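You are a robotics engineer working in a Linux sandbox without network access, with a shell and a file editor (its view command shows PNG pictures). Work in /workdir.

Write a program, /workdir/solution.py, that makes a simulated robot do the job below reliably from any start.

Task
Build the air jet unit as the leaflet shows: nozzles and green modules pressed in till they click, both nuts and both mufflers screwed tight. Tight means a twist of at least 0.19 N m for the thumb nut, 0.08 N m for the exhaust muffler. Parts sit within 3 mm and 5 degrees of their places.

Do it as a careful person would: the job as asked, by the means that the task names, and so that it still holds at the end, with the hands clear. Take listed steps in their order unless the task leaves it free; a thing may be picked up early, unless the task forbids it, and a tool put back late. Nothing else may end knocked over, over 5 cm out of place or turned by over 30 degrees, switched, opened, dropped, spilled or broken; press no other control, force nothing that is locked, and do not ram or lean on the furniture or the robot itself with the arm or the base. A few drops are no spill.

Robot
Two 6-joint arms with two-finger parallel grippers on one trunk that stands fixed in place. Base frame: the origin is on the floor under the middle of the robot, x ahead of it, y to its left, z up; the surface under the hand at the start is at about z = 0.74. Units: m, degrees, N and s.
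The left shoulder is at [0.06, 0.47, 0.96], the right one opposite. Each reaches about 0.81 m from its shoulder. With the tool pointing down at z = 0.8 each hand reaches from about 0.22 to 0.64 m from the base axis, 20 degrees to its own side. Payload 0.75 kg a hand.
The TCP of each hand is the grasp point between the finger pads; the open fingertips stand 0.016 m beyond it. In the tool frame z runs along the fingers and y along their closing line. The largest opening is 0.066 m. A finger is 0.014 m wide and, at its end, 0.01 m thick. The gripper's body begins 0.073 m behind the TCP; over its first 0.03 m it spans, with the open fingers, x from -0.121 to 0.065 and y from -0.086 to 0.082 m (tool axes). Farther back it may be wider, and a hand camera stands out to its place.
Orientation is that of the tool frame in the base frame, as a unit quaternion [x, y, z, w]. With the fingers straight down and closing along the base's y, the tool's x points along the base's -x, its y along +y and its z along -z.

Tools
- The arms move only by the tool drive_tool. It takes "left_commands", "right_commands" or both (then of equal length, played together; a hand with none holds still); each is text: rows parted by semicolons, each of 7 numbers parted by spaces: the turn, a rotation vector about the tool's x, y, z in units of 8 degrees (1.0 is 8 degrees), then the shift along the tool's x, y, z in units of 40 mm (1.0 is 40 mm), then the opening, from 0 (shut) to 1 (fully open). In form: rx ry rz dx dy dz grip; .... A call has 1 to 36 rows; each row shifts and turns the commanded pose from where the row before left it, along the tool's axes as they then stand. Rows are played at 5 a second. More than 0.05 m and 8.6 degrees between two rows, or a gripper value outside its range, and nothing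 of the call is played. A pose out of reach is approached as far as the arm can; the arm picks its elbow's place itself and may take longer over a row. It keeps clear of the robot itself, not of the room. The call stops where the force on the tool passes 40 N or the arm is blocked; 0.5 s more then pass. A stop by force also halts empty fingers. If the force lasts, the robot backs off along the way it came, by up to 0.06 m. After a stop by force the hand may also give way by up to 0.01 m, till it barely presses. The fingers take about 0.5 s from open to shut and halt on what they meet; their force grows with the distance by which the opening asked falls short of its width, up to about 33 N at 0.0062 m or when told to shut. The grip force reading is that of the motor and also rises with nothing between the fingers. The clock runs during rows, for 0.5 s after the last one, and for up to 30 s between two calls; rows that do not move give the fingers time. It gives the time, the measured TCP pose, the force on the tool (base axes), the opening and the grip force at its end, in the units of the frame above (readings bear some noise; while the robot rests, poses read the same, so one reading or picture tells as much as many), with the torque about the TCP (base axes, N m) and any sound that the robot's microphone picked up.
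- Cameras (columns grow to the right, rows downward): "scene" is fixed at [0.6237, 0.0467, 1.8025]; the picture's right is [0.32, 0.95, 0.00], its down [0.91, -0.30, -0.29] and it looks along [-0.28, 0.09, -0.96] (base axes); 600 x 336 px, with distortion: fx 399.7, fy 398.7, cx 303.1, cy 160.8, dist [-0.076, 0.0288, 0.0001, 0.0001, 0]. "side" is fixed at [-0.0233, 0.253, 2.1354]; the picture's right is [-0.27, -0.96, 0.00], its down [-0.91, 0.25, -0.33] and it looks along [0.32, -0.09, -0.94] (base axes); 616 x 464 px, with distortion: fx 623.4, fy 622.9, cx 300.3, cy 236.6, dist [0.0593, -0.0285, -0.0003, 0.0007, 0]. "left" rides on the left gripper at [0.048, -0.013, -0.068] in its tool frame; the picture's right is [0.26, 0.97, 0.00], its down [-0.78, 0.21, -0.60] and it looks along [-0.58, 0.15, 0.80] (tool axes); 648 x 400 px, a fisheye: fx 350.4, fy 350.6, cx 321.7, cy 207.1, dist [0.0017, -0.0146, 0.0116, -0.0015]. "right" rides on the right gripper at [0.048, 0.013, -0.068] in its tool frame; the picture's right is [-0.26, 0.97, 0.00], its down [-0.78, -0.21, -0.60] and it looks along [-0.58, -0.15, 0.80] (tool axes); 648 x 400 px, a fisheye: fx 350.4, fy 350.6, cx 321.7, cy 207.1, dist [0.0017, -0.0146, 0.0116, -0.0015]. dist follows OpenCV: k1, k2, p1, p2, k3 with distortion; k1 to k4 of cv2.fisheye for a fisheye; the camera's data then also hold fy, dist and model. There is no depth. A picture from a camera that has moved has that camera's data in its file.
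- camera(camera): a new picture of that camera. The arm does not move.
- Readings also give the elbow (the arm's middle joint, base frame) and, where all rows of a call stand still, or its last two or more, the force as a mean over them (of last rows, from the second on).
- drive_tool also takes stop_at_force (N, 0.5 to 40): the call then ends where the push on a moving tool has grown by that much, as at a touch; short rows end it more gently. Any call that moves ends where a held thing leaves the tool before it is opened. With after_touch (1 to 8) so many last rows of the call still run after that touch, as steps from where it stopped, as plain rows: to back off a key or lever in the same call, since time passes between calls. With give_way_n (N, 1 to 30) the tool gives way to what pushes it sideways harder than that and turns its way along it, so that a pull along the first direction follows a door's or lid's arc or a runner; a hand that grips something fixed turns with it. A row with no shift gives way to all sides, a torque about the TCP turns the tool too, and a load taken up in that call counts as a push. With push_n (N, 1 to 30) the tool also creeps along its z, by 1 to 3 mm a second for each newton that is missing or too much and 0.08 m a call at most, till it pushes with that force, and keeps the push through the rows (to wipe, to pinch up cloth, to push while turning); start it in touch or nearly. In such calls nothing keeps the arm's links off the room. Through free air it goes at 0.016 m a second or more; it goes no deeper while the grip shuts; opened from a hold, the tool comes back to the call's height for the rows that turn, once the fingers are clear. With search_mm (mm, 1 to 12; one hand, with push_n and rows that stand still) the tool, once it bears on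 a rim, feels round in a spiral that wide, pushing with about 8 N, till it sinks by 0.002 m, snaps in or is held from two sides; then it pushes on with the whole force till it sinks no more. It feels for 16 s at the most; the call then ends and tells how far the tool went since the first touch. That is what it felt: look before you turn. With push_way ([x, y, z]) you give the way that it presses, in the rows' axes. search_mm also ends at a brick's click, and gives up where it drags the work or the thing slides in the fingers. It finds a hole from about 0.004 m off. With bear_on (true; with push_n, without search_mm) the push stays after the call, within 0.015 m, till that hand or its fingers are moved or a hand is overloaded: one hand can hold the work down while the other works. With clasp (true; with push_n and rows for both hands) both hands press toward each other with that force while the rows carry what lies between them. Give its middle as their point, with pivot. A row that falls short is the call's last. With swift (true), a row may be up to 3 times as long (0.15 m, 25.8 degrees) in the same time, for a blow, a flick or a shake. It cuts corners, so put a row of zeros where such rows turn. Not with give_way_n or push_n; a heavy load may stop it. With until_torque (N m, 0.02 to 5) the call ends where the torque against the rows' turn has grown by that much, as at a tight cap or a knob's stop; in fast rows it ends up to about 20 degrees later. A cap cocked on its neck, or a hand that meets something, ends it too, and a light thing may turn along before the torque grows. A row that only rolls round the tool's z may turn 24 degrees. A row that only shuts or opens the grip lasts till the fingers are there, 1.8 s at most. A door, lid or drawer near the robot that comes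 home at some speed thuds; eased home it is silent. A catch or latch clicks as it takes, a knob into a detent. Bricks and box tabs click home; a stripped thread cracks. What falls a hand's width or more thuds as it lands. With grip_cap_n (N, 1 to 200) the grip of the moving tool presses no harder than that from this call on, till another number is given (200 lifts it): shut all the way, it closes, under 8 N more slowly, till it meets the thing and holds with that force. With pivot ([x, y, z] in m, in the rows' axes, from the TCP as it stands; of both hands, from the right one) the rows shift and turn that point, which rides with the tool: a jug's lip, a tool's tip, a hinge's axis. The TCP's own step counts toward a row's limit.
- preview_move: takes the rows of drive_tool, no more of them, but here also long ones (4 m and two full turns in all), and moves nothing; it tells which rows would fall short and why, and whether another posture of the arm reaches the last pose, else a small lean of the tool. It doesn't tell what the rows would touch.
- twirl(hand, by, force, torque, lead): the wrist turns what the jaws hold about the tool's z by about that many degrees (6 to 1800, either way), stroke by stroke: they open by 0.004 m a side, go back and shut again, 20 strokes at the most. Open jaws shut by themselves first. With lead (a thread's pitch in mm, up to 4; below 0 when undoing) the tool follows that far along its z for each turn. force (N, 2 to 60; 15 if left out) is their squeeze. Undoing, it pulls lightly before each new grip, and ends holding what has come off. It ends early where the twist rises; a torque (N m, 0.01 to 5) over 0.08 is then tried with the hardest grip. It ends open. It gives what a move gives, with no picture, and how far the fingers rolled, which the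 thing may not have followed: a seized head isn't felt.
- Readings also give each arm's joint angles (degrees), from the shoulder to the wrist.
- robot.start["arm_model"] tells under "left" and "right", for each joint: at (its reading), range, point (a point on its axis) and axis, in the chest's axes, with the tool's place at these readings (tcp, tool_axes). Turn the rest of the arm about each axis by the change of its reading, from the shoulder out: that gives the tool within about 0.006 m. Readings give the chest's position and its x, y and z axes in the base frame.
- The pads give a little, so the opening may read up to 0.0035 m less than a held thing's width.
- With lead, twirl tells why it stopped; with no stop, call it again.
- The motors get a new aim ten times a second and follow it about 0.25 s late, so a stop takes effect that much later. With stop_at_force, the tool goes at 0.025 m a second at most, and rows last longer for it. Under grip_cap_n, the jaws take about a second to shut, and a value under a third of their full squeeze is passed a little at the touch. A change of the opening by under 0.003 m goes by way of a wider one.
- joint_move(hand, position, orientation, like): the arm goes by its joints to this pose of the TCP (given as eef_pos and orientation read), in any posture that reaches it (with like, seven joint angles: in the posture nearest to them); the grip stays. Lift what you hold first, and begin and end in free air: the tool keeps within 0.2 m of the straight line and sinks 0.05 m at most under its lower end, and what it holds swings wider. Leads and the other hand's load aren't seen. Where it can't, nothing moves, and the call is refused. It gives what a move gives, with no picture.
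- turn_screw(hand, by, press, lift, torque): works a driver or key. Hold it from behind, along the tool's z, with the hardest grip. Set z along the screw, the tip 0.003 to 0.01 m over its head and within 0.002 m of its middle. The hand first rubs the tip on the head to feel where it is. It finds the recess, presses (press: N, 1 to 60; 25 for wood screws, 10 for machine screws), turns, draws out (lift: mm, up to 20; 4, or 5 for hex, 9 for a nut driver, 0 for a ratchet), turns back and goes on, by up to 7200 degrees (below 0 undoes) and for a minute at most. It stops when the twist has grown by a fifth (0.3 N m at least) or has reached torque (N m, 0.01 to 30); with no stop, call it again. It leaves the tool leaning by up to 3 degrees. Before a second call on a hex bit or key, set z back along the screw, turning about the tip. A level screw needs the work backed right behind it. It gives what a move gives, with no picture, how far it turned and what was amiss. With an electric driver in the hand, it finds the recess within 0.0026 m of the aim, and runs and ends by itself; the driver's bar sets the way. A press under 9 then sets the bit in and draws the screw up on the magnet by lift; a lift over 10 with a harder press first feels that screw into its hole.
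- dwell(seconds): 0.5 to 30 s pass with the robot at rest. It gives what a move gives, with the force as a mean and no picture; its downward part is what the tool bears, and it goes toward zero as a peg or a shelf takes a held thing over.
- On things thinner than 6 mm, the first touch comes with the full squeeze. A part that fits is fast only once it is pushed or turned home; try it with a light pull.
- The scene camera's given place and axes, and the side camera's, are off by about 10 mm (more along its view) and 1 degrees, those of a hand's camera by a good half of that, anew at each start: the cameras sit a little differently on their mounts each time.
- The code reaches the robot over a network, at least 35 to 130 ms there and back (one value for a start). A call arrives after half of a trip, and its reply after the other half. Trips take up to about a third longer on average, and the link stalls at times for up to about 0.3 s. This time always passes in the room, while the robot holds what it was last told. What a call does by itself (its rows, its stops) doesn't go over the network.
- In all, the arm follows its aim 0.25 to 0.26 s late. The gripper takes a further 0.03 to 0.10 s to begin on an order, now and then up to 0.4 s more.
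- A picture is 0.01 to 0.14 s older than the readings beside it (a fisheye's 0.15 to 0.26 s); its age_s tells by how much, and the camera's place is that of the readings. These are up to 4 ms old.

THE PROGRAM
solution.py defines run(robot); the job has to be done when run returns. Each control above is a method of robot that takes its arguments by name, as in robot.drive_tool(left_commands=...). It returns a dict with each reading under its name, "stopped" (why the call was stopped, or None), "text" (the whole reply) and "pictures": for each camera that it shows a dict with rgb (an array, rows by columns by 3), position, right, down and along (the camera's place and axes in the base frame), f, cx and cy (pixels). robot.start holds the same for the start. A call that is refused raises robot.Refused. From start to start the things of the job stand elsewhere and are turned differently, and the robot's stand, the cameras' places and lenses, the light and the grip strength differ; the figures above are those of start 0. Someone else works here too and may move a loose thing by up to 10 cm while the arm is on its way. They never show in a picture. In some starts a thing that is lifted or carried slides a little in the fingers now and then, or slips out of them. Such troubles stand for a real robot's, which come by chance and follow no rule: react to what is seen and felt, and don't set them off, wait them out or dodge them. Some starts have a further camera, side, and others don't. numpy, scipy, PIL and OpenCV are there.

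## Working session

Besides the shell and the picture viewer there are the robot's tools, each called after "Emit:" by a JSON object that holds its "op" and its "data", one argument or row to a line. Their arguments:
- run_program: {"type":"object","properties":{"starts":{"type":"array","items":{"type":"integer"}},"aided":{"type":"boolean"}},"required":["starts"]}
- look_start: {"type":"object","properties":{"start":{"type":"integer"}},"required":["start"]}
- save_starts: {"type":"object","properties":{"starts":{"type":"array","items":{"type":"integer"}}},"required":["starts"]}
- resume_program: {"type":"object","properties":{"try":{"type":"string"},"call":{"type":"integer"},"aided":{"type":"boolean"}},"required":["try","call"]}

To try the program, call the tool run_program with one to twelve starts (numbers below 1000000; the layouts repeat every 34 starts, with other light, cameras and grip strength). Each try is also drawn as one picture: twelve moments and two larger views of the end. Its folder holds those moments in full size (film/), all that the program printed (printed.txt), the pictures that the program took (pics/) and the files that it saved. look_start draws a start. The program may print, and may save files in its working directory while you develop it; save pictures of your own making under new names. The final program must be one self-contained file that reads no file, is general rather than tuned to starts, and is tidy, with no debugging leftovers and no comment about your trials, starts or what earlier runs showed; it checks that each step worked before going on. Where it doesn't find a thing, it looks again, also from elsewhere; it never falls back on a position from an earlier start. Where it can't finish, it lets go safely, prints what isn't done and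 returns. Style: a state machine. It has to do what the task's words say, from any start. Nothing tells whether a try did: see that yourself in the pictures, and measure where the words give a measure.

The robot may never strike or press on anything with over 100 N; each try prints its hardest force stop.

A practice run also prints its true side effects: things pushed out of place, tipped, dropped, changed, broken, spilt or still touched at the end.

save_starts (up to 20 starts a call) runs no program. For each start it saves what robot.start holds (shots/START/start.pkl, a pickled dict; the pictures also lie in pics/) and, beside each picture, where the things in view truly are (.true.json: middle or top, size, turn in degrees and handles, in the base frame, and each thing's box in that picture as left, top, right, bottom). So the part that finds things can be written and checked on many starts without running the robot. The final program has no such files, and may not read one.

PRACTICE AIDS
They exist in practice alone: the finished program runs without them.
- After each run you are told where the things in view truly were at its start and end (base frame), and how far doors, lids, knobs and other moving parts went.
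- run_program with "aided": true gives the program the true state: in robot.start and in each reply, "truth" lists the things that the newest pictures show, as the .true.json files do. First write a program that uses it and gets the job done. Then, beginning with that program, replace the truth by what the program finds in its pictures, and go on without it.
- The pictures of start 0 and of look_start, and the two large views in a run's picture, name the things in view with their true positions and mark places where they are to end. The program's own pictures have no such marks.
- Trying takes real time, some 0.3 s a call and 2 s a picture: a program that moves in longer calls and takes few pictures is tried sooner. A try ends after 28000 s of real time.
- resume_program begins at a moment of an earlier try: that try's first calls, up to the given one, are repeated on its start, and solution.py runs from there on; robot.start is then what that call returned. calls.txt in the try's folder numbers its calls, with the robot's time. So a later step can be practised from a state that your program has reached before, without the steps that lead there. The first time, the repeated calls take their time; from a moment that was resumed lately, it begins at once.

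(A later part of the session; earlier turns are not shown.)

View /tmp/ends0.png

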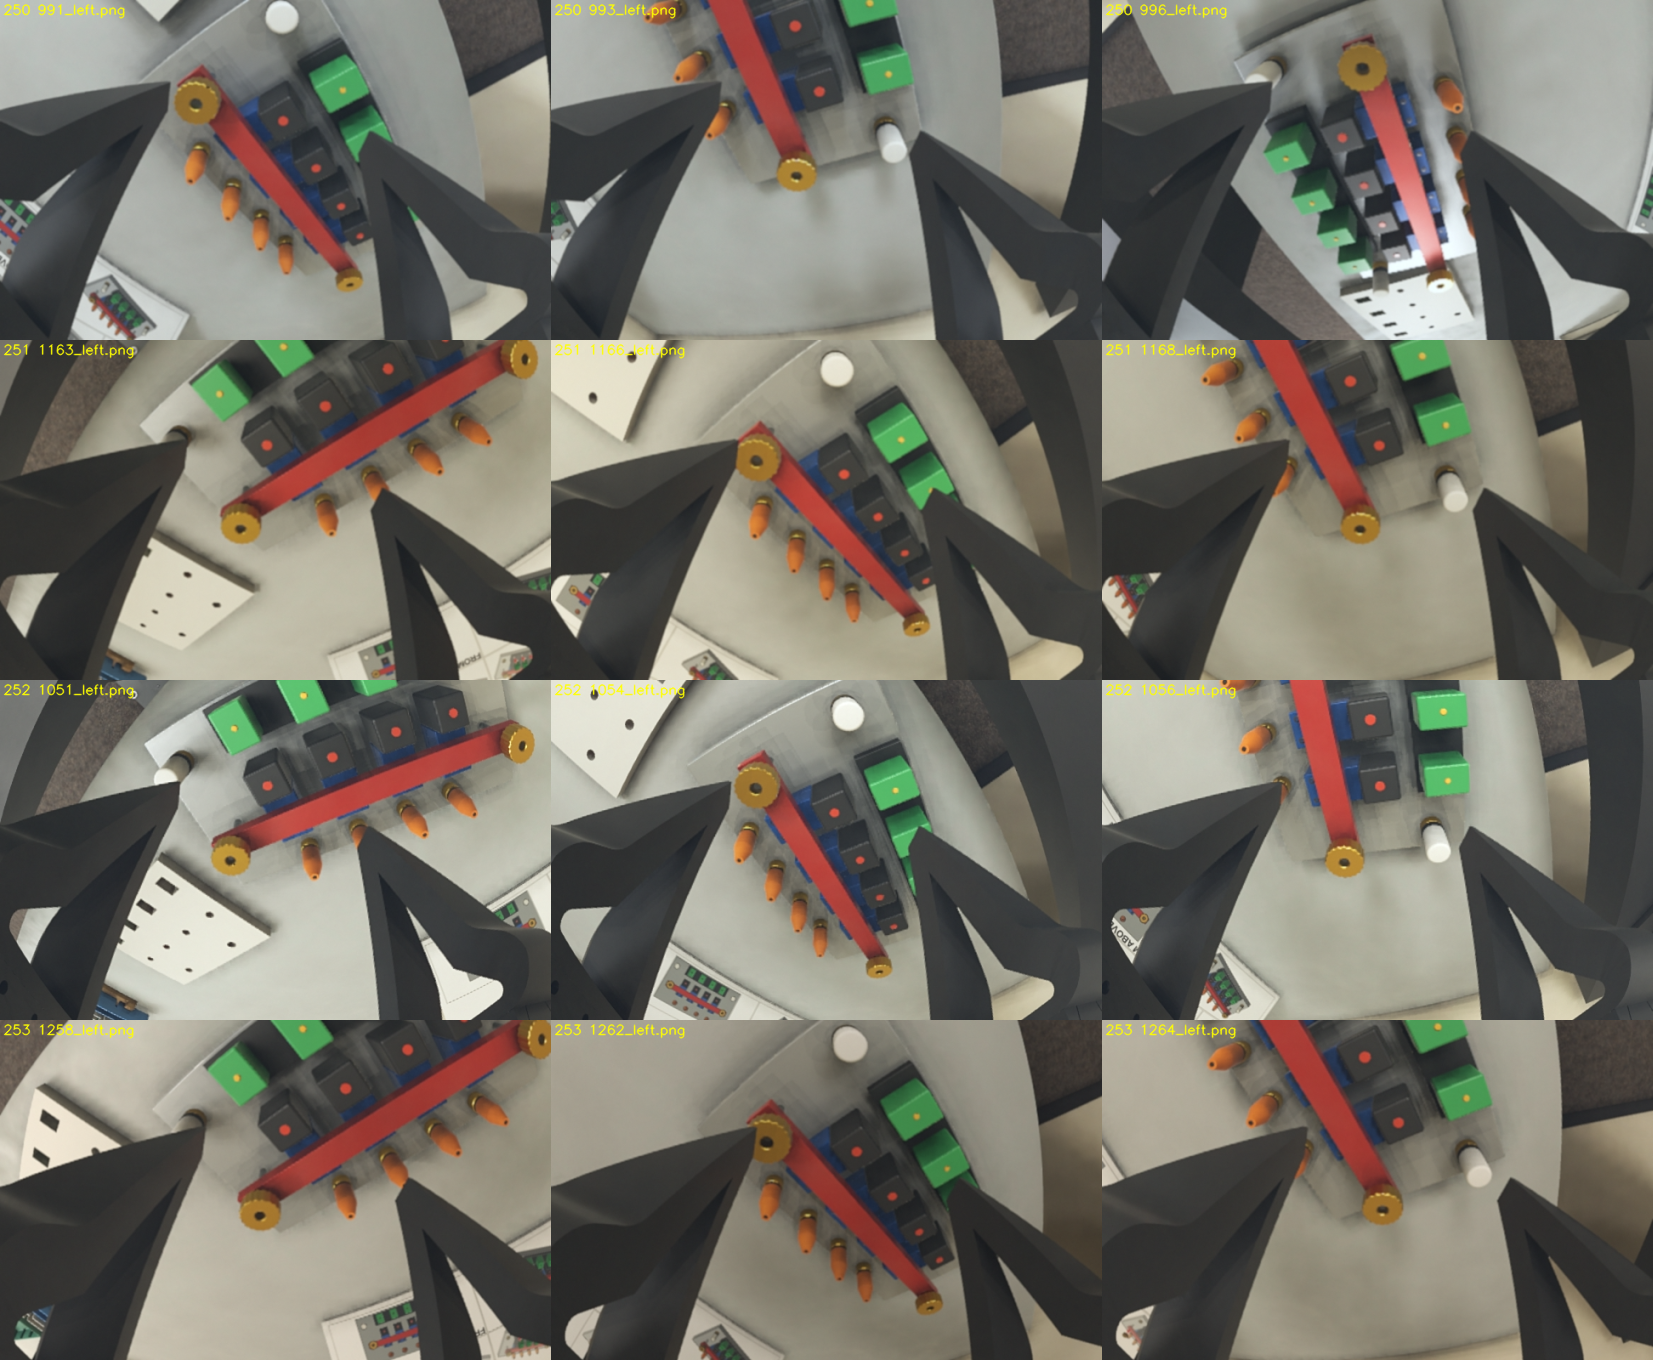

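View /tmp/ends1.png

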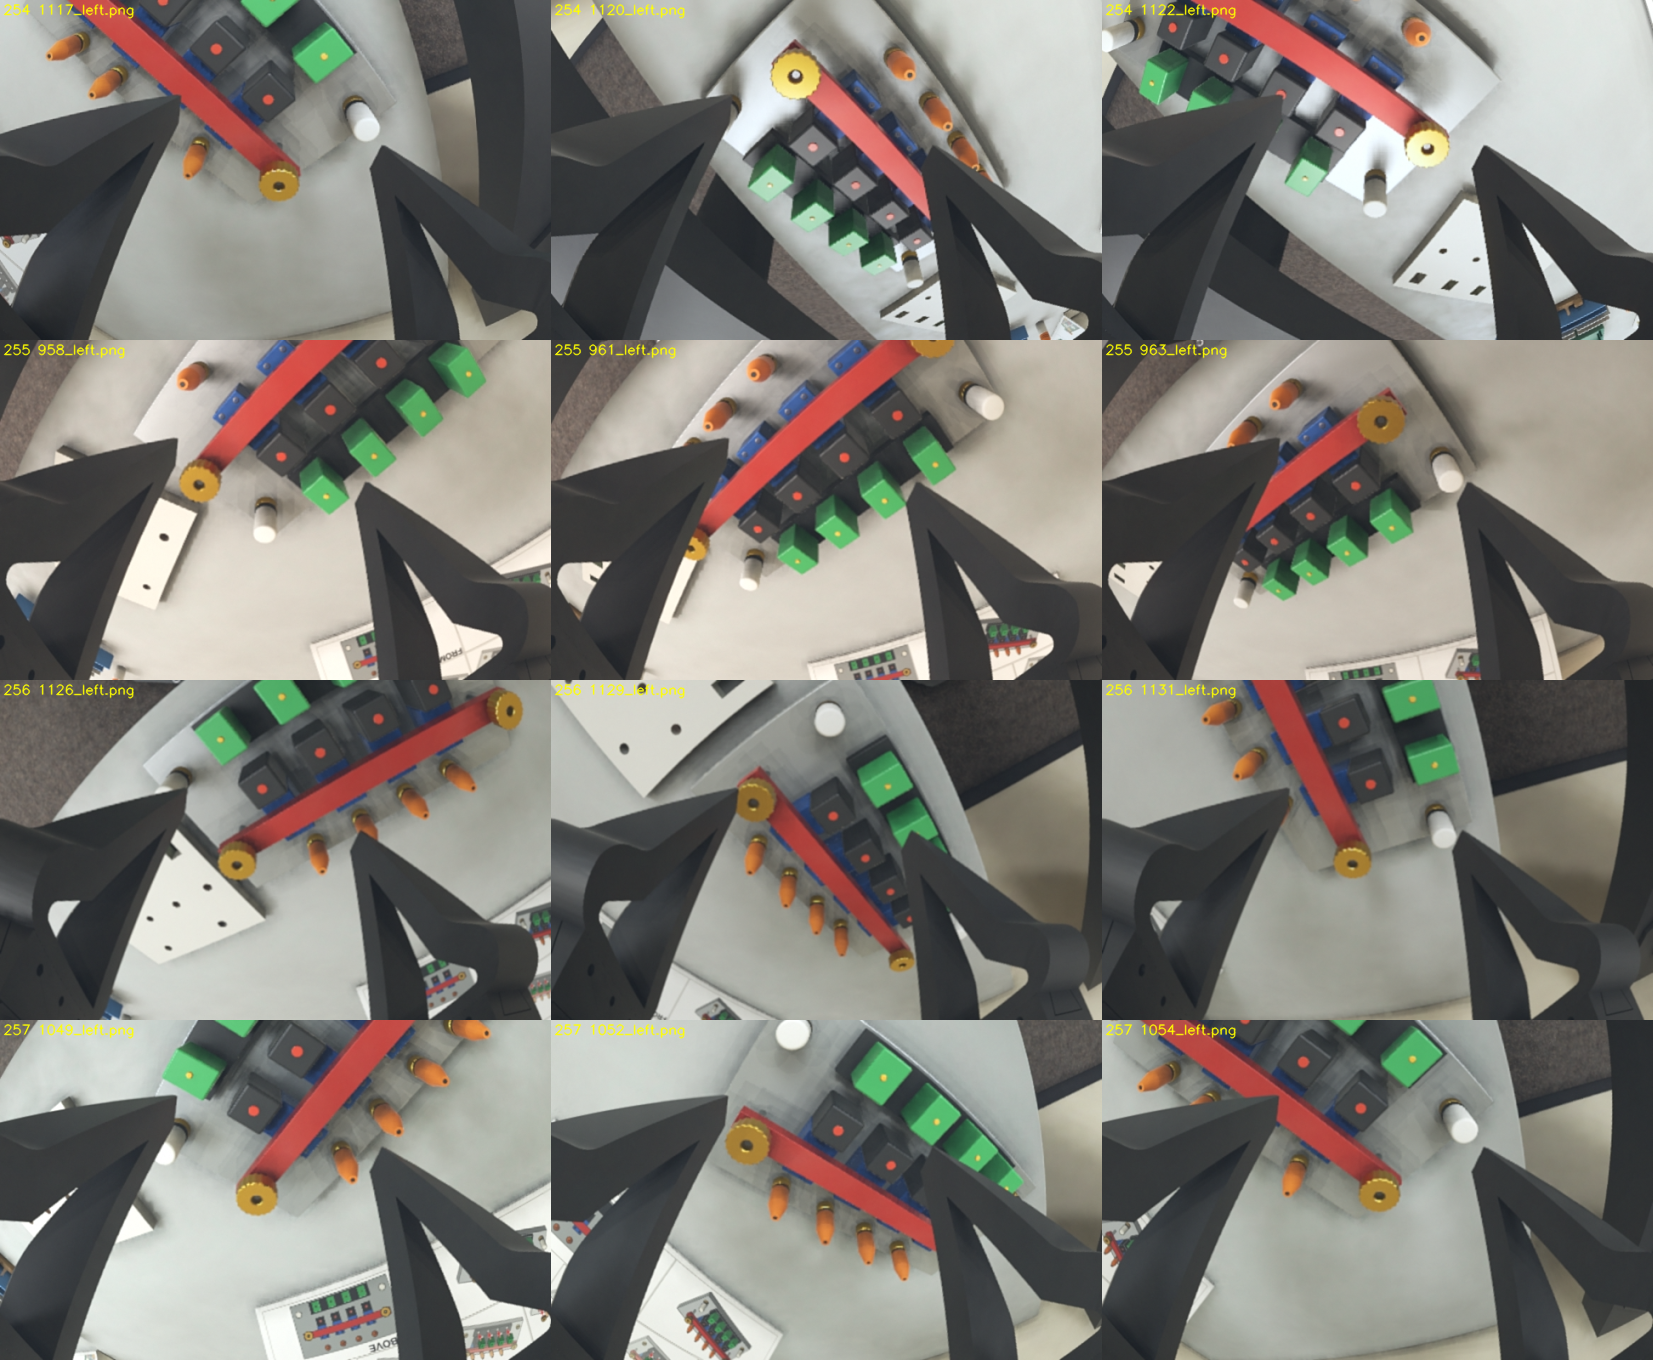

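View /tmp/ends2.png

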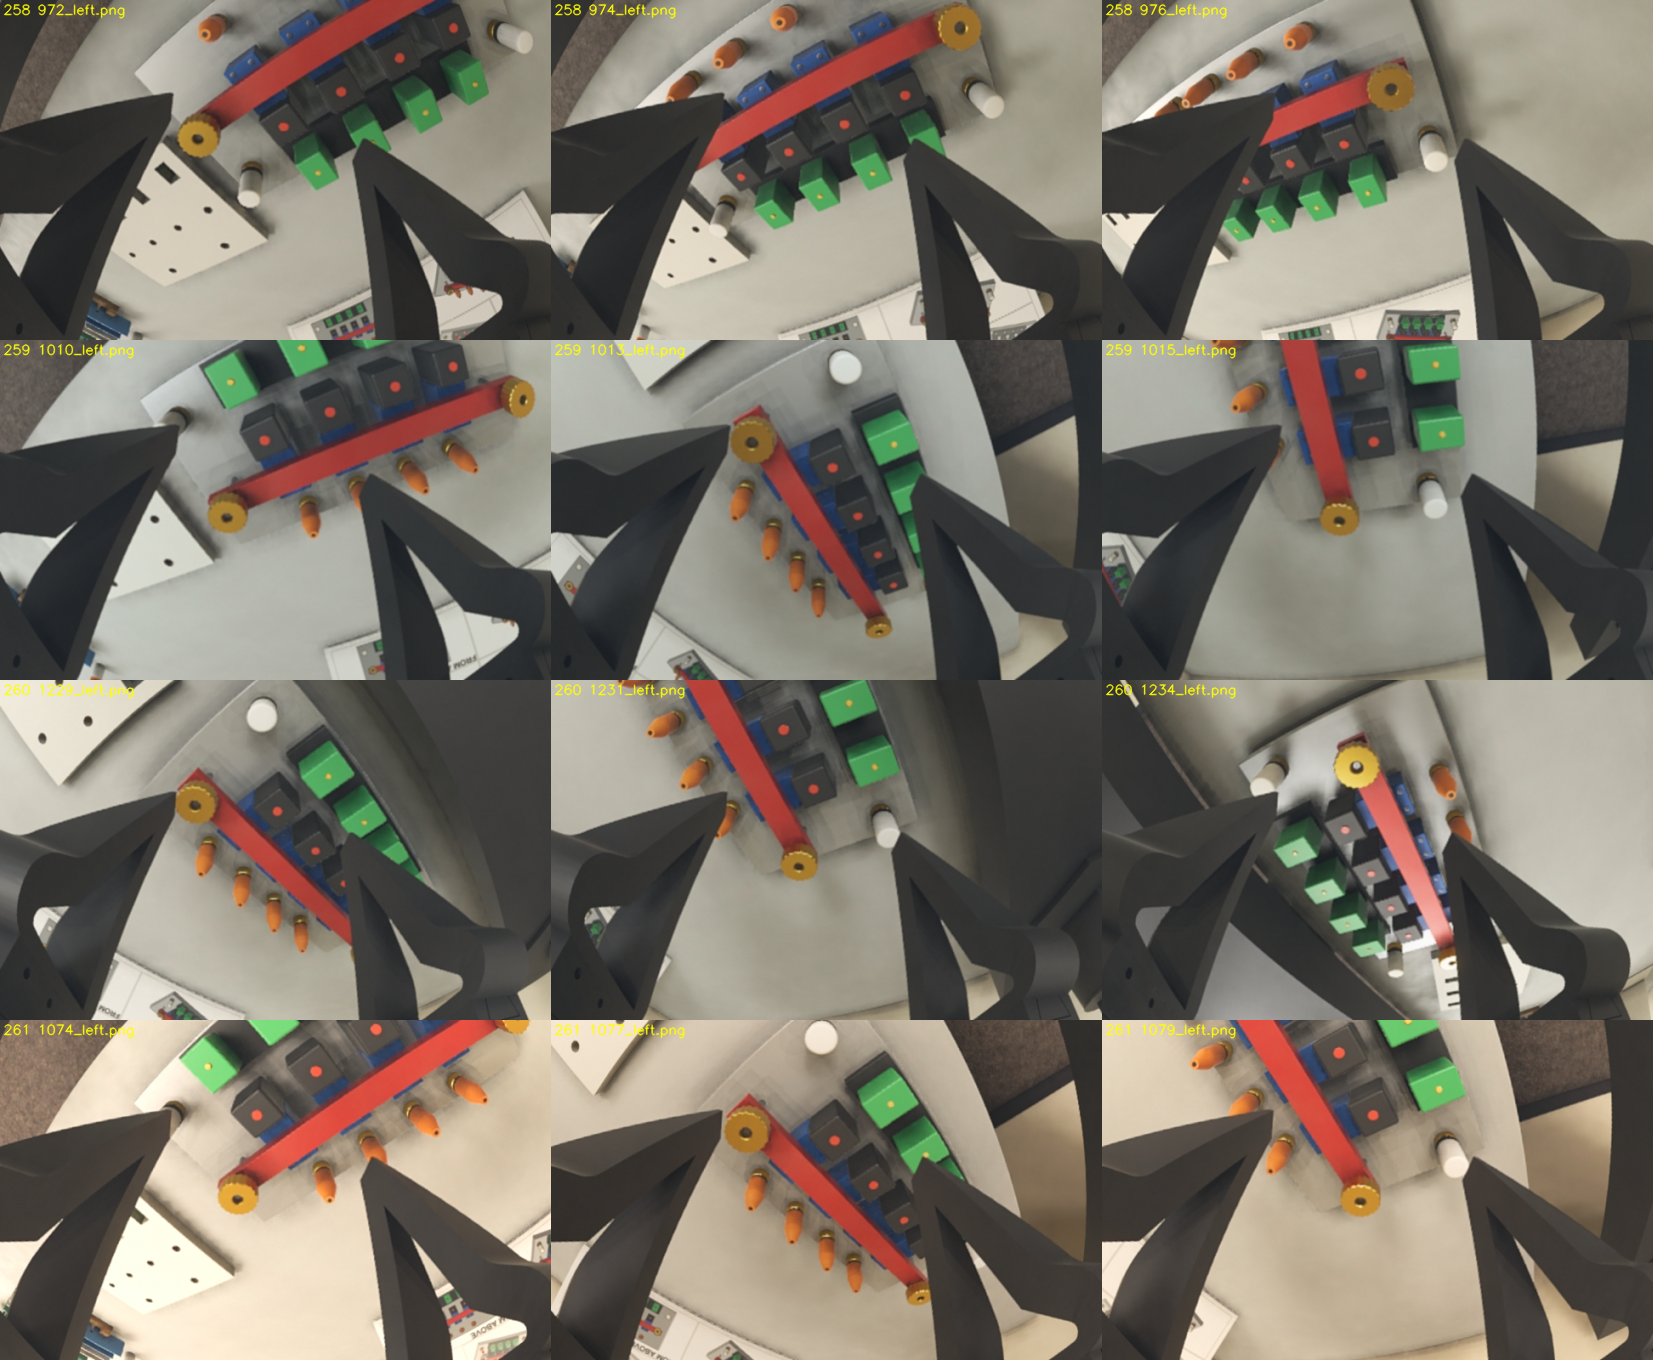

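Emit:
{"op": "run_program", "data": {
  "starts": [262,263,264,265,266,267,268,269,270,271,272,273]
}}

```text
start 262: the program ran to its end; ended at 1809 s after 1030 calls; force stops 0; side effects: none; picture: runs/034_start262/film.png
truly, at the start (base frame, m): valve manifold middle [0.317, 0.168, 0.773], turned -83.0 degrees; solenoid valve middle [0.487, 0.415, 0.756], turned -2.0 degrees; solenoid valve middle [0.42, 0.453, 0.756], turned 33.0 degrees; solenoid valve middle [0.321, 0.567, 0.756], turned 110.0 degrees; solenoid valve middle [0.386, 0.363, 0.756], turned -38.0 degrees; clamp bar middle [0.55, 0.147, 0.745], turned -78.0 degrees; driver module middle [0.331, -0.118, 0.764], turned -59.0 degrees; air nozzle middle [0.378, -0.089, 0.763], turned -149.0 degrees; driver module middle [0.355, -0.157, 0.764], turned -59.0 degrees; air nozzle middle [0.402, -0.129, 0.763], turned -149.0 degrees; driver module middle [0.379, -0.197, 0.764], turned -59.0 degrees; air nozzle middle [0.426, -0.168, 0.763], turned -149.0 degrees; driver module middle [0.403, -0.236, 0.764], turned -59.0 degrees; air nozzle middle [0.45, -0.207, 0.763], turned -149.0 degrees; thumb nut middle [0.471, 0.266, 0.748], turned 99.0 degrees; exhaust muffler middle [0.432, -0.083, 0.765], turned -149.0 degrees
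truly, at the end (base frame, m): valve manifold middle [0.316, 0.168, 0.773], turned -82.0 degrees; solenoid valve middle [0.323, 0.148, 0.777], turned -83.0 degrees; solenoid valve middle [0.318, 0.189, 0.777], turned -83.0 degrees; solenoid valve middle [0.329, 0.106, 0.777], turned -82.0 degrees; solenoid valve middle [0.312, 0.231, 0.777], turned -83.0 degrees; clamp bar middle [0.333, 0.17, 0.79], turned -82.0 degrees; driver module middle [0.253, 0.223, 0.78], turned 98.0 degrees; air nozzle middle [0.368, 0.239, 0.782], turned -113.0 degrees; driver module middle [0.259, 0.182, 0.78], turned 97.0 degrees; air nozzle middle [0.373, 0.197, 0.783], turned 98.0 degrees; driver module middle [0.265, 0.14, 0.78], turned -83.0 degrees; air nozzle middle [0.379, 0.155, 0.783], turned 138.0 degrees; driver module middle [0.271, 0.099, 0.78], turned 98.0 degrees; air nozzle middle [0.384, 0.114, 0.783], turned -173.0 degrees; thumb nut middle [0.319, 0.275, 0.803], turned 76.0 degrees; exhaust muffler middle [0.255, 0.277, 0.781], turned 110.0 degrees
Fitted 17 parts and heard 8 clicks. Twists (N m): nut 0.45, nut 0.47, muffler 0.26, muffler 0.26.

start 263: the program ran to its end; ended at 679 s after 310 calls; force stops 0; side effects: none; picture: runs/034_start263/film.png
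truly, at the start (base frame, m): valve manifold middle [0.426, 0.185, 0.773], turned -78.0 degrees; solenoid valve middle [0.441, 0.545, 0.756], turned 41.0 degrees; solenoid valve middle [0.402, 0.465, 0.756], turned -139.0 degrees; solenoid valve middle [0.509, 0.404, 0.756], turned -16.0 degrees; solenoid valve middle [0.592, 0.442, 0.756], turned 82.0 degrees; clamp bar middle [0.596, 0.185, 0.745], turned -75.0 degrees; driver module middle [0.449, -0.078, 0.764], turned -68.0 degrees; air nozzle middle [0.501, -0.058, 0.763], turned -158.0 degrees; driver module middle [0.466, -0.121, 0.764], turned -68.0 degrees; air nozzle middle [0.517, -0.101, 0.763], turned -158.0 degrees; driver module middle [0.483, -0.164, 0.764], turned -68.0 degrees; air nozzle middle [0.534, -0.144, 0.763], turned -158.0 degrees; driver module middle [0.5, -0.207, 0.764], turned -68.0 degrees; air nozzle middle [0.551, -0.187, 0.763], turned -158.0 degrees; thumb nut middle [0.683, 0.226, 0.748], turned -123.0 degrees; exhaust muffler middle [0.555, -0.061, 0.765], turned -158.0 degrees
truly, at the end (base frame, m): valve manifold middle [0.426, 0.185, 0.773], turned -78.0 degrees; solenoid valve middle [0.441, 0.545, 0.756], turned 41.0 degrees; solenoid valve middle [0.427, 0.217, 0.773], turned 4.0 degrees; solenoid valve middle [0.509, 0.404, 0.756], turned -16.0 degrees; solenoid valve middle [0.592, 0.442, 0.756], turned 82.0 degrees; clamp bar middle [0.596, 0.185, 0.745], turned -75.0 degrees; driver module middle [0.449, -0.079, 0.764], turned -68.0 degrees; air nozzle middle [0.472, 0.259, 0.783], turned -32.0 degrees; driver module middle [0.466, -0.122, 0.764], turned -68.0 degrees; air nozzle middle [0.48, 0.218, 0.782], turned 102.0 degrees; driver module middle [0.483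, -0.164, 0.764], turned -68.0 degrees; air nozzle middle [0.489, 0.177, 0.783], turned 103.0 degrees; driver module middle [0.5, -0.207, 0.764], turned -68.0 degrees; air nozzle middle [0.498, 0.136, 0.783], turned -169.0 degrees; thumb nut middle [0.683, 0.226, 0.748], turned -123.0 degrees; exhaust muffler middle [0.555, -0.061, 0.765], turned -158.0 degrees
Setback in step set_down: the nozzle did not stay where it was put.
Setback in step align: the valve has left the fingers.
Setback in step review: the valve is not in its seat.
Setback in step make_room: no hand can take a valve.
Setback in step make_room: no hand can take a valve.
Setback in step make_room: no hand can take a valve.
Stopped, since no hand can take a valve. Not done: fit valve, fit valve, fit valve, fit valve, fit bar, fit nut, fit nut, run down nut, tighten nut, tighten nut, tighten nut, fit module, fit module, fit module, fit module, fit muffler, fit muffler, tighten muffler, tighten muffler.

start 264: the program ran to its end; ended at 2145 s after 1128 calls; force stops 0; side effects: none; picture: runs/034_start264/film.png
truly, at the start (base frame, m): valve manifold middle [0.436, 0.151, 0.773], turned -104.0 degrees; solenoid valve middle [0.446, 0.364, 0.756], turned 43.0 degrees; solenoid valve middle [0.407, 0.459, 0.756], turned 121.0 degrees; solenoid valve middle [0.525, 0.492, 0.756], turned -64.0 degrees; solenoid valve middle [0.55, 0.388, 0.756], turned 20.0 degrees; clamp bar middle [0.624, 0.374, 0.745], turned -82.0 degrees; driver module middle [0.398, -0.058, 0.764], turned -126.0 degrees; air nozzle middle [0.443, -0.09, 0.763], turned 144.0 degrees; driver module middle [0.371, -0.095, 0.764], turned -126.0 degrees; air nozzle middle [0.416, -0.127, 0.763],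 turned 144.0 degrees; driver module middle [0.344, -0.133, 0.764], turned -126.0 degrees; air nozzle middle [0.389, -0.165, 0.763], turned 144.0 degrees; driver module middle [0.318, -0.17, 0.764], turned -126.0 degrees; air nozzle middle [0.362, -0.202, 0.763], turned 144.0 degrees; thumb nut middle [0.608, -0.107, 0.748], turned 21.0 degrees; exhaust muffler middle [0.47, -0.138, 0.765], turned 144.0 degrees
truly, at the end (base frame, m): valve manifold middle [0.436, 0.151, 0.773], turned -104.0 degrees; solenoid valve middle [0.444, 0.171, 0.777], turned -104.0 degrees; solenoid valve middle [0.454, 0.211, 0.777], turned -104.0 degrees; solenoid valve middle [0.425, 0.089, 0.777], turned -104.0 degrees; solenoid valve middle [0.435, 0.13, 0.777], turned -104.0 degrees; clamp bar middle [0.452, 0.147, 0.79], turned -104.0 degrees; driver module middle [0.397, 0.225, 0.78], turned -103.0 degrees; air nozzle middle [0.509, 0.198, 0.782], turned -119.0 degrees; driver module middle [0.388, 0.184, 0.78], turned -104.0 degrees; air nozzle middle [0.499, 0.157, 0.783], turned -134.0 degrees; driver module middle [0.378, 0.144, 0.78], turned -104.0 degrees; air nozzle middle [0.489, 0.117, 0.783], turned -119.0 degrees; driver module middle [0.368, 0.103, 0.78], turned -104.0 degrees; air nozzle middle [0.479, 0.076, 0.782], turned -30.0 degrees; thumb nut middle [0.426, 0.045, 0.803], turned -27.0 degrees; exhaust muffler middle [0.417, 0.275, 0.781], turned -165.0 degrees
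Setback in step align: the valve has left the fingers.
Setback in step align: the valve has left the fingers.
Setback in step lift: the bar has left the fingers.
Fitted 17 parts and heard 8 clicks. Twists (N m): nut 0.36, nut 0.46, muffler 0.30, muffler 0.27.

start 265: the program ran to its end; ended at 2197 s after 1278 calls; force stops 0; side effects: none; picture: runs/034_start265/film.png
truly, at the start (base frame, m): valve manifold middle [0.515, 0.173, 0.773], turned -177.0 degrees; solenoid valve middle [0.715, 0.439, 0.756], turned 162.0 degrees; solenoid valve middle [0.417, 0.615, 0.756], turned 26.0 degrees; solenoid valve middle [0.395, 0.524, 0.756], turned 117.0 degrees; solenoid valve middle [0.429, 0.32, 0.756], turned -111.0 degrees; clamp bar middle [0.578, 0.388, 0.745], turned -110.0 degrees; driver module middle [0.437, 0.047, 0.764], turned -92.0 degrees; air nozzle middle [0.492, 0.045, 0.763], turned 178.0 degrees; driver module middle [0.435, 0.001, 0.764], turned -92.0 degrees; air nozzle middle [0.49, -0.001, 0.763], turned 178.0 degrees; driver module middle [0.434, -0.045, 0.764], turned -92.0 degrees; air nozzle middle [0.489, -0.047, 0.763], turned 178.0 degrees; driver module middle [0.432, -0.091, 0.764], turned -92.0 degrees; air nozzle middle [0.487, -0.093, 0.763], turned 178.0 degrees; thumb nut middle [0.612, 0.044, 0.748], turned 87.0 degrees; exhaust muffler middle [0.541, 0.021, 0.765], turned 178.0 degrees
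truly, at the end (base frame, m): valve manifold middle [0.514, 0.175, 0.773], turned -176.0 degrees; solenoid valve middle [0.452, 0.167, 0.777], turned -176.0 degrees; solenoid valve middle [0.536, 0.172, 0.777], turned -177.0 degrees; solenoid valve middle [0.577, 0.175, 0.777], turned -177.0 degrees; solenoid valve middle [0.494, 0.169, 0.777], turned -177.0 degrees; clamp bar middle [0.516, 0.159, 0.79], turned -177.0 degrees; driver module middle [0.574, 0.233, 0.78], turned -176.0 degrees; air nozzle middle [0.581, 0.119, 0.782], turned -125.0 degrees; driver module middle [0.532, 0.231, 0.78], turned -177.0 degrees; air nozzle middle [0.539, 0.117, 0.782], turned -101.0 degrees; driver module middle [0.49, 0.228, 0.78], turned -176.0 degrees; air nozzle middle [0.497, 0.114, 0.783], turned -117.0 degrees; driver module middle [0.448, 0.226, 0.78], turned -177.0 degrees; air nozzle middle [0.455, 0.111, 0.782], turned -56.0 degrees; thumb nut middle [0.41, 0.153, 0.803], turned -26.0 degrees; exhaust muffler middle [0.627, 0.229, 0.781], turned -162.0 degrees
Setback in step lift: the valve has left the fingers.
Fitted 17 parts and heard 8 clicks. Twists (N m): nut 0.37, nut 0.49, muffler 0.26, muffler 0.26.

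start 266: the program ran to its end; ended at 1786 s after 1023 calls; force stops 0; side effects: none; picture: runs/034_start266/film.png
truly, at the start (base frame, m): valve manifold middle [0.374, 0.171, 0.773], turned -84.0 degrees; solenoid valve middle [0.541, 0.529, 0.756], turned -52.0 degrees; solenoid valve middle [0.59, 0.359, 0.756], turned 83.0 degrees; solenoid valve middle [0.361, 0.425, 0.756], turned 12.0 degrees; solenoid valve middle [0.444, 0.459, 0.756], turned 166.0 degrees; clamp bar middle [0.489, 0.155, 0.745], turned -89.0 degrees; driver module middle [0.448, -0.055, 0.764], turned -83.0 degrees; air nozzle middle [0.502, -0.048, 0.763], turned -173.0 degrees; driver module middle [0.453, -0.101, 0.764], turned -83.0 degrees; air nozzle middle [0.508, -0.094, 0.763], turned -173.0 degrees; driver module middle [0.459, -0.146, 0.764], turned -83.0 degrees; air nozzle middle [0.513, -0.14, 0.763], turned -173.0 degrees; driver module middle [0.464, -0.192, 0.764], turned -83.0 degrees; air nozzle middle [0.519, -0.185, 0.763], turned -173.0 degrees; thumb nut middle [0.623, 0.084, 0.748], turned -33.0 degrees; exhaust muffler middle [0.555, -0.065, 0.765], turned -173.0 degrees
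truly, at the end (base frame, m): valve manifold middle [0.374, 0.17, 0.773], turned -84.0 degrees; solenoid valve middle [0.376, 0.191, 0.777], turned -83.0 degrees; solenoid valve middle [0.38, 0.15, 0.777], turned -84.0 degrees; solenoid valve middle [0.371, 0.233, 0.777], turned -84.0 degrees; solenoid valve middle [0.385, 0.108, 0.777], turned -84.0 degrees; clamp bar middle [0.39, 0.172, 0.79], turned -84.0 degrees; driver module middle [0.313, 0.227, 0.78], turned -85.0 degrees; air nozzle middle [0.427, 0.239, 0.782], turned 141.0 degrees; driver module middle [0.318, 0.185, 0.78], turned -84.0 degrees; air nozzle middle [0.431, 0.198, 0.783], turned 96.0 degrees; driver module middle [0.322, 0.143, 0.78], turned -84.0 degrees; air nozzle middle [0.436, 0.156, 0.782], turned 95.0 degrees; driver module middle [0.327, 0.102, 0.78], turned 96.0 degrees; air nozzle middle [0.441, 0.114, 0.782], turned 158.0 degrees; thumb nut middle [0.378, 0.276, 0.803], turned -32.0 degrees; exhaust muffler middle [0.315, 0.28, 0.781], turned -128.0 degrees
Fitted 17 parts and heard 8 clicks. Twists (N m): nut 0.40, nut 0.41, muffler 0.28, muffler 0.26.

start 267: the program ran to its end; ended at 2094 s after 1242 calls; force stops 0; side effects: none; picture: runs/034_start267/film.png
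truly, at the start (base frame, m): valve manifold middle [0.465, 0.146, 0.773], turned -82.0 degrees; solenoid valve middle [0.366, 0.394, 0.756], turned -151.0 degrees; solenoid valve middle [0.508, 0.391, 0.756], turned -62.0 degrees; solenoid valve middle [0.447, 0.512, 0.756], turned -75.0 degrees; solenoid valve middle [0.693, 0.319, 0.756], turned 18.0 degrees; clamp bar middle [0.585, 0.172, 0.745], turned -89.0 degrees; driver module middle [0.49, -0.049, 0.764], turned -122.0 degrees; air nozzle middle [0.536, -0.078, 0.763], turned 148.0 degrees; driver module middle [0.465, -0.088, 0.764], turned -122.0 degrees; air nozzle middle [0.512, -0.117, 0.763], turned 148.0 degrees; driver module middle [0.441, -0.126, 0.764], turned -122.0 degrees; air nozzle middle [0.487, -0.156, 0.763], turned 148.0 degrees; driver module middle [0.416, -0.165, 0.764], turned -122.0 degrees; air nozzle middle [0.462, -0.195, 0.763], turned 148.0 degrees; thumb nut middle [0.64, 0.063, 0.748], turned -95.0 degrees; exhaust muffler middle [0.566, -0.124, 0.765], turned 148.0 degrees
truly, at the end (base frame, m): valve manifold middle [0.463, 0.147, 0.773], turned -83.0 degrees; solenoid valve middle [0.459, 0.209, 0.777], turned -82.0 degrees; solenoid valve middle [0.47, 0.126, 0.777], turned -83.0 degrees; solenoid valve middle [0.464, 0.168, 0.777], turned -83.0 degrees; solenoid valve middle [0.475, 0.085, 0.777], turned -82.0 degrees; clamp bar middle [0.478, 0.149, 0.79], turned -83.0 degrees; driver module middle [0.4, 0.202, 0.78], turned -83.0 degrees; air nozzle middle [0.514, 0.217, 0.783], turned 111.0 degrees; driver module middle [0.406, 0.16, 0.78], turned -83.0 degrees; air nozzle middle [0.519, 0.175, 0.783], turned 81.0 degrees; driver module middle [0.411,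 0.119, 0.78], turned -83.0 degrees; air nozzle middle [0.525, 0.134, 0.783], turned 96.0 degrees; driver module middle [0.417, 0.077, 0.78], turned -83.0 degrees; air nozzle middle [0.53, 0.092, 0.783], turned -172.0 degrees; thumb nut middle [0.492, 0.045, 0.803], turned -178.0 degrees; exhaust muffler middle [0.401, 0.256, 0.781], turned -155.0 degrees
Setback in step lift: the valve has left the fingers.
Setback in step lift: the nut has left the fingers.
Fitted 17 parts and heard 8 clicks. Twists (N m): nut 0.37, nut 0.39, muffler 0.27, muffler 0.27.

start 268: the program ran to its end; ended at 1949 s after 673 calls; force stops 0; side effects: none; picture: runs/034_start268/film.png
truly, at the start (base frame, m): valve manifold middle [0.385, 0.138, 0.773], turned 90.0 degrees; solenoid valve middle [0.464, 0.391, 0.756], turned -103.0 degrees; solenoid valve middle [0.462, 0.323, 0.756], turned -93.0 degrees; solenoid valve middle [0.362, 0.531, 0.756], turned 90.0 degrees; solenoid valve middle [0.342, 0.342, 0.756], turned 89.0 degrees; clamp bar middle [0.53, 0.299, 0.745], turned -87.0 degrees; driver module middle [0.253, -0.062, 0.764], turned -82.0 degrees; air nozzle middle [0.307, -0.055, 0.763], turned -172.0 degrees; driver module middle [0.259, -0.108, 0.764], turned -82.0 degrees; air nozzle middle [0.314, -0.1, 0.763], turned -172.0 degrees; driver module middle [0.266, -0.153, 0.764], turned -82.0 degrees; air nozzle middle [0.32, -0.146, 0.763], turned -172.0 degrees; driver module middle [0.272, -0.199, 0.764], turned -82.0 degrees; air nozzle middle [0.327, -0.191, 0.763], turned -172.0 degrees; thumb nut middle [0.527, 0.014, 0.748], turned 45.0 degrees; exhaust muffler middle [0.36, -0.071, 0.765], turned -172.0 degrees
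truly, at the end (base frame, m): valve manifold middle [0.385, 0.138, 0.773], turned 90.0 degrees; solenoid valve middle [0.38, 0.158, 0.777], turned 90.0 degrees; solenoid valve middle [0.381, 0.2, 0.777], turned 91.0 degrees; solenoid valve middle [0.381, 0.075, 0.777], turned 90.0 degrees; solenoid valve middle [0.381, 0.116, 0.777], turned 90.0 degrees; clamp bar middle [0.492, 0.294, 0.749], turned -71.0 degrees; driver module middle [0.254, -0.063, 0.764], turned -82.0 degrees; air nozzle middle [0.325, 0.074, 0.783], turned -89.0 degrees; driver module middle [0.26, -0.109, 0.764], turned -83.0 degrees; air nozzle middle [0.325, 0.116, 0.782], turned 150.0 degrees; driver module middle [0.266, -0.155, 0.764], turned -82.0 degrees; air nozzle middle [0.324, 0.158, 0.783], turned 45.0 degrees; driver module middle [0.272, -0.2, 0.764], turned -83.0 degrees; air nozzle middle [0.324, 0.2, 0.782], turned 90.0 degrees; thumb nut middle [0.527, 0.014, 0.748], turned 45.0 degrees; exhaust muffler middle [0.361, -0.073, 0.765], turned -172.0 degrees
Setback in step approach: the valve is not where it was.
Setback in step lift: the bar has left the fingers.
Setback in step retrieve: the bar was not found.
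Setback in step retrieve: the bar was not found.
Setback in step make_room: no hand can take a bar.
Stopped, since no hand can take a bar. Not done: fit bar, fit nut, fit nut, run down nut, tighten nut, tighten nut, tighten nut, fit module, fit module, fit module, fit module, fit muffler, fit muffler, tighten muffler, tighten muffler.

start 269: the program ran to its end; ended at 1517 s after 913 calls; force stops 0; side effects: none; picture: runs/034_start269/film.png
truly, at the start (base frame, m): valve manifold middle [0.351, 0.303, 0.773], turned 84.0 degrees; solenoid valve middle [0.466, 0.509, 0.756], turned -176.0 degrees; solenoid valve middle [0.485, 0.618, 0.756], turned 50.0 degrees; solenoid valve middle [0.297, 0.512, 0.756], turned -60.0 degrees; solenoid valve middle [0.52, 0.266, 0.756], turned 177.0 degrees; clamp bar middle [0.469, 0.32, 0.745], turned -88.0 degrees; driver module middle [0.275, 0.007, 0.764], turned -77.0 degrees; air nozzle middle [0.329, 0.019, 0.763], turned -167.0 degrees; driver module middle [0.285, -0.038, 0.764], turned -77.0 degrees; air nozzle middle [0.339, -0.026, 0.763], turned -167.0 degrees; driver module middle [0.295, -0.083, 0.764], turned -77.0 degrees; air nozzle middle [0.349, -0.071, 0.763], turned -167.0 degrees; driver module middle [0.305, -0.128, 0.764], turned -77.0 degrees; air nozzle middle [0.359, -0.116, 0.763], turned -167.0 degrees; thumb nut middle [0.471, 0.085, 0.748], turned -179.0 degrees; exhaust muffler middle [0.382, 0.008, 0.765], turned -167.0 degrees
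truly, at the end (base frame, m): valve manifold middle [0.351, 0.302, 0.773], turned 84.0 degrees; solenoid valve middle [0.345, 0.282, 0.777], turned 84.0 degrees; solenoid valve middle [0.349, 0.323, 0.777], turned 84.0 degrees; solenoid valve middle [0.341, 0.24, 0.777], turned 84.0 degrees; solenoid valve middle [0.353, 0.365, 0.777], turned 85.0 degrees; clamp bar middle [0.335, 0.303, 0.79], turned -96.0 degrees; driver module middle [0.4, 0.234, 0.78], turned -96.0 degrees; air nozzle middle [0.285, 0.245, 0.782], turned -80.0 degrees; driver module middle [0.404, 0.276, 0.78], turned -96.0 degrees; air nozzle middle [0.289, 0.287, 0.782], turned 159.0 degrees; driver module middle [0.408, 0.317, 0.78], turned -96.0 degrees; air nozzle middle [0.293, 0.329, 0.783], turned 159.0 degrees; driver module middle [0.412, 0.359, 0.78], turned -95.0 degrees; air nozzle middle [0.297, 0.371, 0.782], turned 176.0 degrees; thumb nut middle [0.324, 0.199, 0.803], turned -156.0 degrees; exhaust muffler middle [0.386, 0.182, 0.781], turned -141.0 degrees
Fitted 17 parts and heard 8 clicks. Twists (N m): nut 0.31, nut 0.36, muffler 0.25, muffler 0.26.

start 270: the program ran to its end; ended at 1853 s after 1100 calls; force stops 0; side effects: none; picture: runs/034_start270/film.png
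truly, at the start (base frame, m): valve manifold middle [0.457, 0.185, 0.773], turned -99.0 degrees; solenoid valve middle [0.617, 0.303, 0.756], turned -55.0 degrees; solenoid valve middle [0.552, 0.49, 0.756], turned 98.0 degrees; solenoid valve middle [0.536, 0.378, 0.756], turned -76.0 degrees; solenoid valve middle [0.385, 0.456, 0.756], turned 45.0 degrees; clamp bar middle [0.628, 0.099, 0.745], turned -91.0 degrees; driver module middle [0.388, -0.014, 0.764], turned -96.0 degrees; air nozzle middle [0.443, -0.02, 0.763], turned 174.0 degrees; driver module middle [0.383, -0.06, 0.764], turned -96.0 degrees; air nozzle middle [0.438, -0.066, 0.763], turned 174.0 degrees; driver module middle [0.378, -0.106, 0.764], turned -96.0 degrees; air nozzle middle [0.433, -0.112, 0.763], turned 174.0 degrees; driver module middle [0.373, -0.151, 0.764], turned -96.0 degrees; air nozzle middle [0.428, -0.157, 0.763], turned 174.0 degrees; thumb nut middle [0.613, -0.076, 0.748], turned 48.0 degrees; exhaust muffler middle [0.49, -0.048, 0.765], turned 174.0 degrees
truly, at the end (base frame, m): valve manifold middle [0.457, 0.185, 0.773], turned -99.0 degrees; solenoid valve middle [0.451, 0.122, 0.777], turned -99.0 degrees; solenoid valve middle [0.457, 0.164, 0.777], turned -99.0 degrees; solenoid valve middle [0.464, 0.205, 0.777], turned -98.0 degrees; solenoid valve middle [0.47, 0.246, 0.777], turned -99.0 degrees; clamp bar middle [0.473, 0.183, 0.79], turned -99.0 degrees; driver module middle [0.412, 0.255, 0.78], turned -99.0 degrees; air nozzle middle [0.525, 0.238, 0.782], turned 126.0 degrees; driver module middle [0.406, 0.214, 0.78], turned -99.0 degrees; air nozzle middle [0.519, 0.197, 0.783], turned -99.0 degrees; driver module middle [0.4, 0.172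, 0.78], turned -99.0 degrees; air nozzle middle [0.513, 0.155, 0.783], turned 80.0 degrees; driver module middle [0.393, 0.131, 0.78], turned -99.0 degrees; air nozzle middle [0.506, 0.114, 0.783], turned 156.0 degrees; thumb nut middle [0.488, 0.286, 0.803], turned 174.0 degrees; exhaust muffler middle [0.428, 0.307, 0.781], turned -128.0 degrees
Fitted 17 parts and heard 8 clicks. Twists (N m): nut 0.34, nut 0.38, muffler 0.27, muffler 0.30.

start 271: the program ran to its end; ended at 1788 s after 1069 calls; force stops 0; side effects: none; picture: runs/034_start271/film.png
truly, at the start (base frame, m): valve manifold middle [0.435, 0.185, 0.773], turned -92.0 degrees; solenoid valve middle [0.585, 0.287, 0.756], turned -96.0 degrees; solenoid valve middle [0.589, 0.403, 0.756], turned -111.0 degrees; solenoid valve middle [0.483, 0.47, 0.756], turned 32.0 degrees; solenoid valve middle [0.365, 0.384, 0.756], turned 69.0 degrees; clamp bar middle [0.571, 0.039, 0.745], turned 81.0 degrees; driver module middle [0.327, -0.018, 0.764], turned -83.0 degrees; air nozzle middle [0.381, -0.012, 0.763], turned -173.0 degrees; driver module middle [0.332, -0.064, 0.764], turned -83.0 degrees; air nozzle middle [0.387, -0.058, 0.763], turned -173.0 degrees; driver module middle [0.337, -0.11, 0.764], turned -83.0 degrees; air nozzle middle [0.392, -0.103, 0.763], turned -173.0 degrees; driver module middle [0.343, -0.155, 0.764], turned -83.0 degrees; air nozzle middle [0.397, -0.149, 0.763], turned -173.0 degrees; thumb nut middle [0.595, 0.347, 0.748], turned -73.0 degrees; exhaust muffler middle [0.434, -0.029, 0.765], turned -173.0 degrees
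truly, at the end (base frame, m): valve manifold middle [0.434, 0.185, 0.773], turned -92.0 degrees; solenoid valve middle [0.438, 0.164, 0.777], turned -93.0 degrees; solenoid valve middle [0.436, 0.122, 0.777], turned -93.0 degrees; solenoid valve middle [0.439, 0.206, 0.777], turned -92.0 degrees; solenoid valve middle [0.441, 0.247, 0.777], turned -92.0 degrees; clamp bar middle [0.45, 0.184, 0.79], turned 88.0 degrees; driver module middle [0.382, 0.25, 0.78], turned -93.0 degrees; air nozzle middle [0.497, 0.245, 0.783], turned 133.0 degrees; driver module middle [0.381, 0.208, 0.78], turned -92.0 degrees; air nozzle middle [0.495, 0.203, 0.782], turned 161.0 degrees; driver module middle [0.379, 0.166, 0.78], turned -92.0 degrees; air nozzle middle [0.493, 0.161, 0.782], turned 118.0 degrees; driver module middle [0.377, 0.124, 0.78], turned 88.0 degrees; air nozzle middle [0.492, 0.119, 0.782], turned 148.0 degrees; thumb nut middle [0.446, 0.079, 0.803], turned 88.0 degrees; exhaust muffler middle [0.392, 0.302, 0.781], turned 165.0 degrees
Setback in step approach: the valve is not where it was.
Fitted 17 parts and heard 8 clicks. Twists (N m): nut 0.36, nut 0.35, muffler 0.28, muffler 0.26.

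start 272: the program ran to its end; ended at 1782 s after 1014 calls; force stops 0; side effects: none; picture: runs/034_start272/film.png
truly, at the start (base frame, m): valve manifold middle [0.369, 0.171, 0.773], turned 68.0 degrees; solenoid valve middle [0.433, 0.552, 0.756], turned 164.0 degrees; solenoid valve middle [0.358, 0.386, 0.756], turned 155.0 degrees; solenoid valve middle [0.551, 0.079, 0.756], turned -119.0 degrees; solenoid valve middle [0.452, 0.396, 0.756], turned 72.0 degrees; clamp bar middle [0.56, 0.26, 0.745], turned 87.0 degrees; driver module middle [0.354, -0.036, 0.764], turned -109.0 degrees; air nozzle middle [0.406, -0.054, 0.763], turned 161.0 degrees; driver module middle [0.339, -0.08, 0.764], turned -109.0 degrees; air nozzle middle [0.391, -0.098, 0.763], turned 161.0 degrees; driver module middle [0.325, -0.124, 0.764], turned -109.0 degrees; air nozzle middle [0.377, -0.141, 0.763], turned 161.0 degrees; driver module middle [0.31, -0.167, 0.764], turned -109.0 degrees; air nozzle middle [0.362, -0.185, 0.763], turned 161.0 degrees; thumb nut middle [0.529, -0.017, 0.748], turned -170.0 degrees; exhaust muffler middle [0.446, -0.092, 0.765], turned 161.0 degrees
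truly, at the end (base frame, m): valve manifold middle [0.368, 0.171, 0.773], turned 68.0 degrees; solenoid valve middle [0.373, 0.192, 0.777], turned 68.0 degrees; solenoid valve middle [0.341, 0.114, 0.777], turned 68.0 degrees; solenoid valve middle [0.389, 0.231, 0.777], turned 68.0 degrees; solenoid valve middle [0.357, 0.153, 0.777], turned 67.0 degrees; clamp bar middle [0.354, 0.177, 0.79], turned 68.0 degrees; driver module middle [0.396, 0.092, 0.78], turned -112.0 degrees; air nozzle middle [0.289, 0.135, 0.783], turned 84.0 degrees; driver module middle [0.412, 0.131, 0.78], turned -112.0 degrees; air nozzle middle [0.305, 0.174, 0.783], turned 84.0 degrees; driver module middle [0.428, 0.17, 0.78], turned -112.0 degrees; air nozzle middle [0.32, 0.213, 0.782], turned 82.0 degrees; driver module middle [0.443, 0.209, 0.78], turned -112.0 degrees; air nozzle middle [0.336, 0.252, 0.783], turned 158.0 degrees; thumb nut middle [0.314, 0.08, 0.803], turned -129.0 degrees; exhaust muffler middle [0.368, 0.046, 0.781], turned 173.0 degrees
Setback in step sink: the valve did not go into its seat.
Fitted 17 parts and heard 8 clicks. Twists (N m): nut 0.31, nut 0.39, muffler 0.26, muffler 0.27.

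start 273: the program ran to its end; ended at 1854 s after 1130 calls; force stops 0; side effects: none; picture: runs/034_start273/film.png
truly, at the start (base frame, m): valve manifold middle [0.378, 0.212, 0.773], turned -100.0 degrees; solenoid valve middle [0.337, 0.42, 0.756], turned -152.0 degrees; solenoid valve middle [0.411, 0.419, 0.756], turned 96.0 degrees; solenoid valve middle [0.434, 0.526, 0.756], turned -43.0 degrees; solenoid valve middle [0.513, 0.453, 0.756], turned -161.0 degrees; clamp bar middle [0.543, 0.275, 0.745], turned 96.0 degrees; driver module middle [0.457, -0.038, 0.764], turned -97.0 degrees; air nozzle middle [0.512, -0.044, 0.763], turned 173.0 degrees; driver module middle [0.452, -0.083, 0.764], turned -97.0 degrees; air nozzle middle [0.506, -0.09, 0.763], turned 173.0 degrees; driver module middle [0.446, -0.129, 0.764], turned -97.0 degrees; air nozzle middle [0.501, -0.135, 0.763], turned 173.0 degrees; driver module middle [0.441, -0.175, 0.764], turned -97.0 degrees; air nozzle middle [0.495, -0.181, 0.763], turned 173.0 degrees; thumb nut middle [0.576, 0.051, 0.748], turned 90.0 degrees; exhaust muffler middle [0.559, -0.073, 0.765], turned 173.0 degrees
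truly, at the end (base frame, m): valve manifold middle [0.377, 0.212, 0.773], turned -99.0 degrees; solenoid valve middle [0.391, 0.273, 0.777], turned -99.0 degrees; solenoid valve middle [0.384, 0.232, 0.777], turned -99.0 degrees; solenoid valve middle [0.378, 0.191, 0.777], turned -100.0 degrees; solenoid valve middle [0.371, 0.149, 0.777], turned -99.0 degrees; clamp bar middle [0.393, 0.209, 0.79], turned 81.0 degrees; driver module middle [0.333, 0.283, 0.78], turned -99.0 degrees; air nozzle middle [0.446, 0.265, 0.782], turned -54.0 degrees; driver module middle [0.326, 0.242, 0.78], turned -99.0 degrees; air nozzle middle [0.439, 0.223, 0.783], turned -100.0 degrees; driver module middle [0.32, 0.2, 0.78], turned -99.0 degrees; air nozzle middle [0.433, 0.182, 0.782], turned 81.0 degrees; driver module middle [0.313, 0.159, 0.78], turned -100.0 degrees; air nozzle middle [0.426, 0.14, 0.782], turned 155.0 degrees; thumb nut middle [0.376, 0.106, 0.803], turned 8.0 degrees; exhaust muffler middle [0.349, 0.334, 0.781], turned -130.0 degrees
Setback in step click: the nozzle did not go into its seat.
Fitted 17 parts and heard 8 clicks. Twists (N m): nut 0.35, nut 0.37, muffler 0.26, muffler 0.27.
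```

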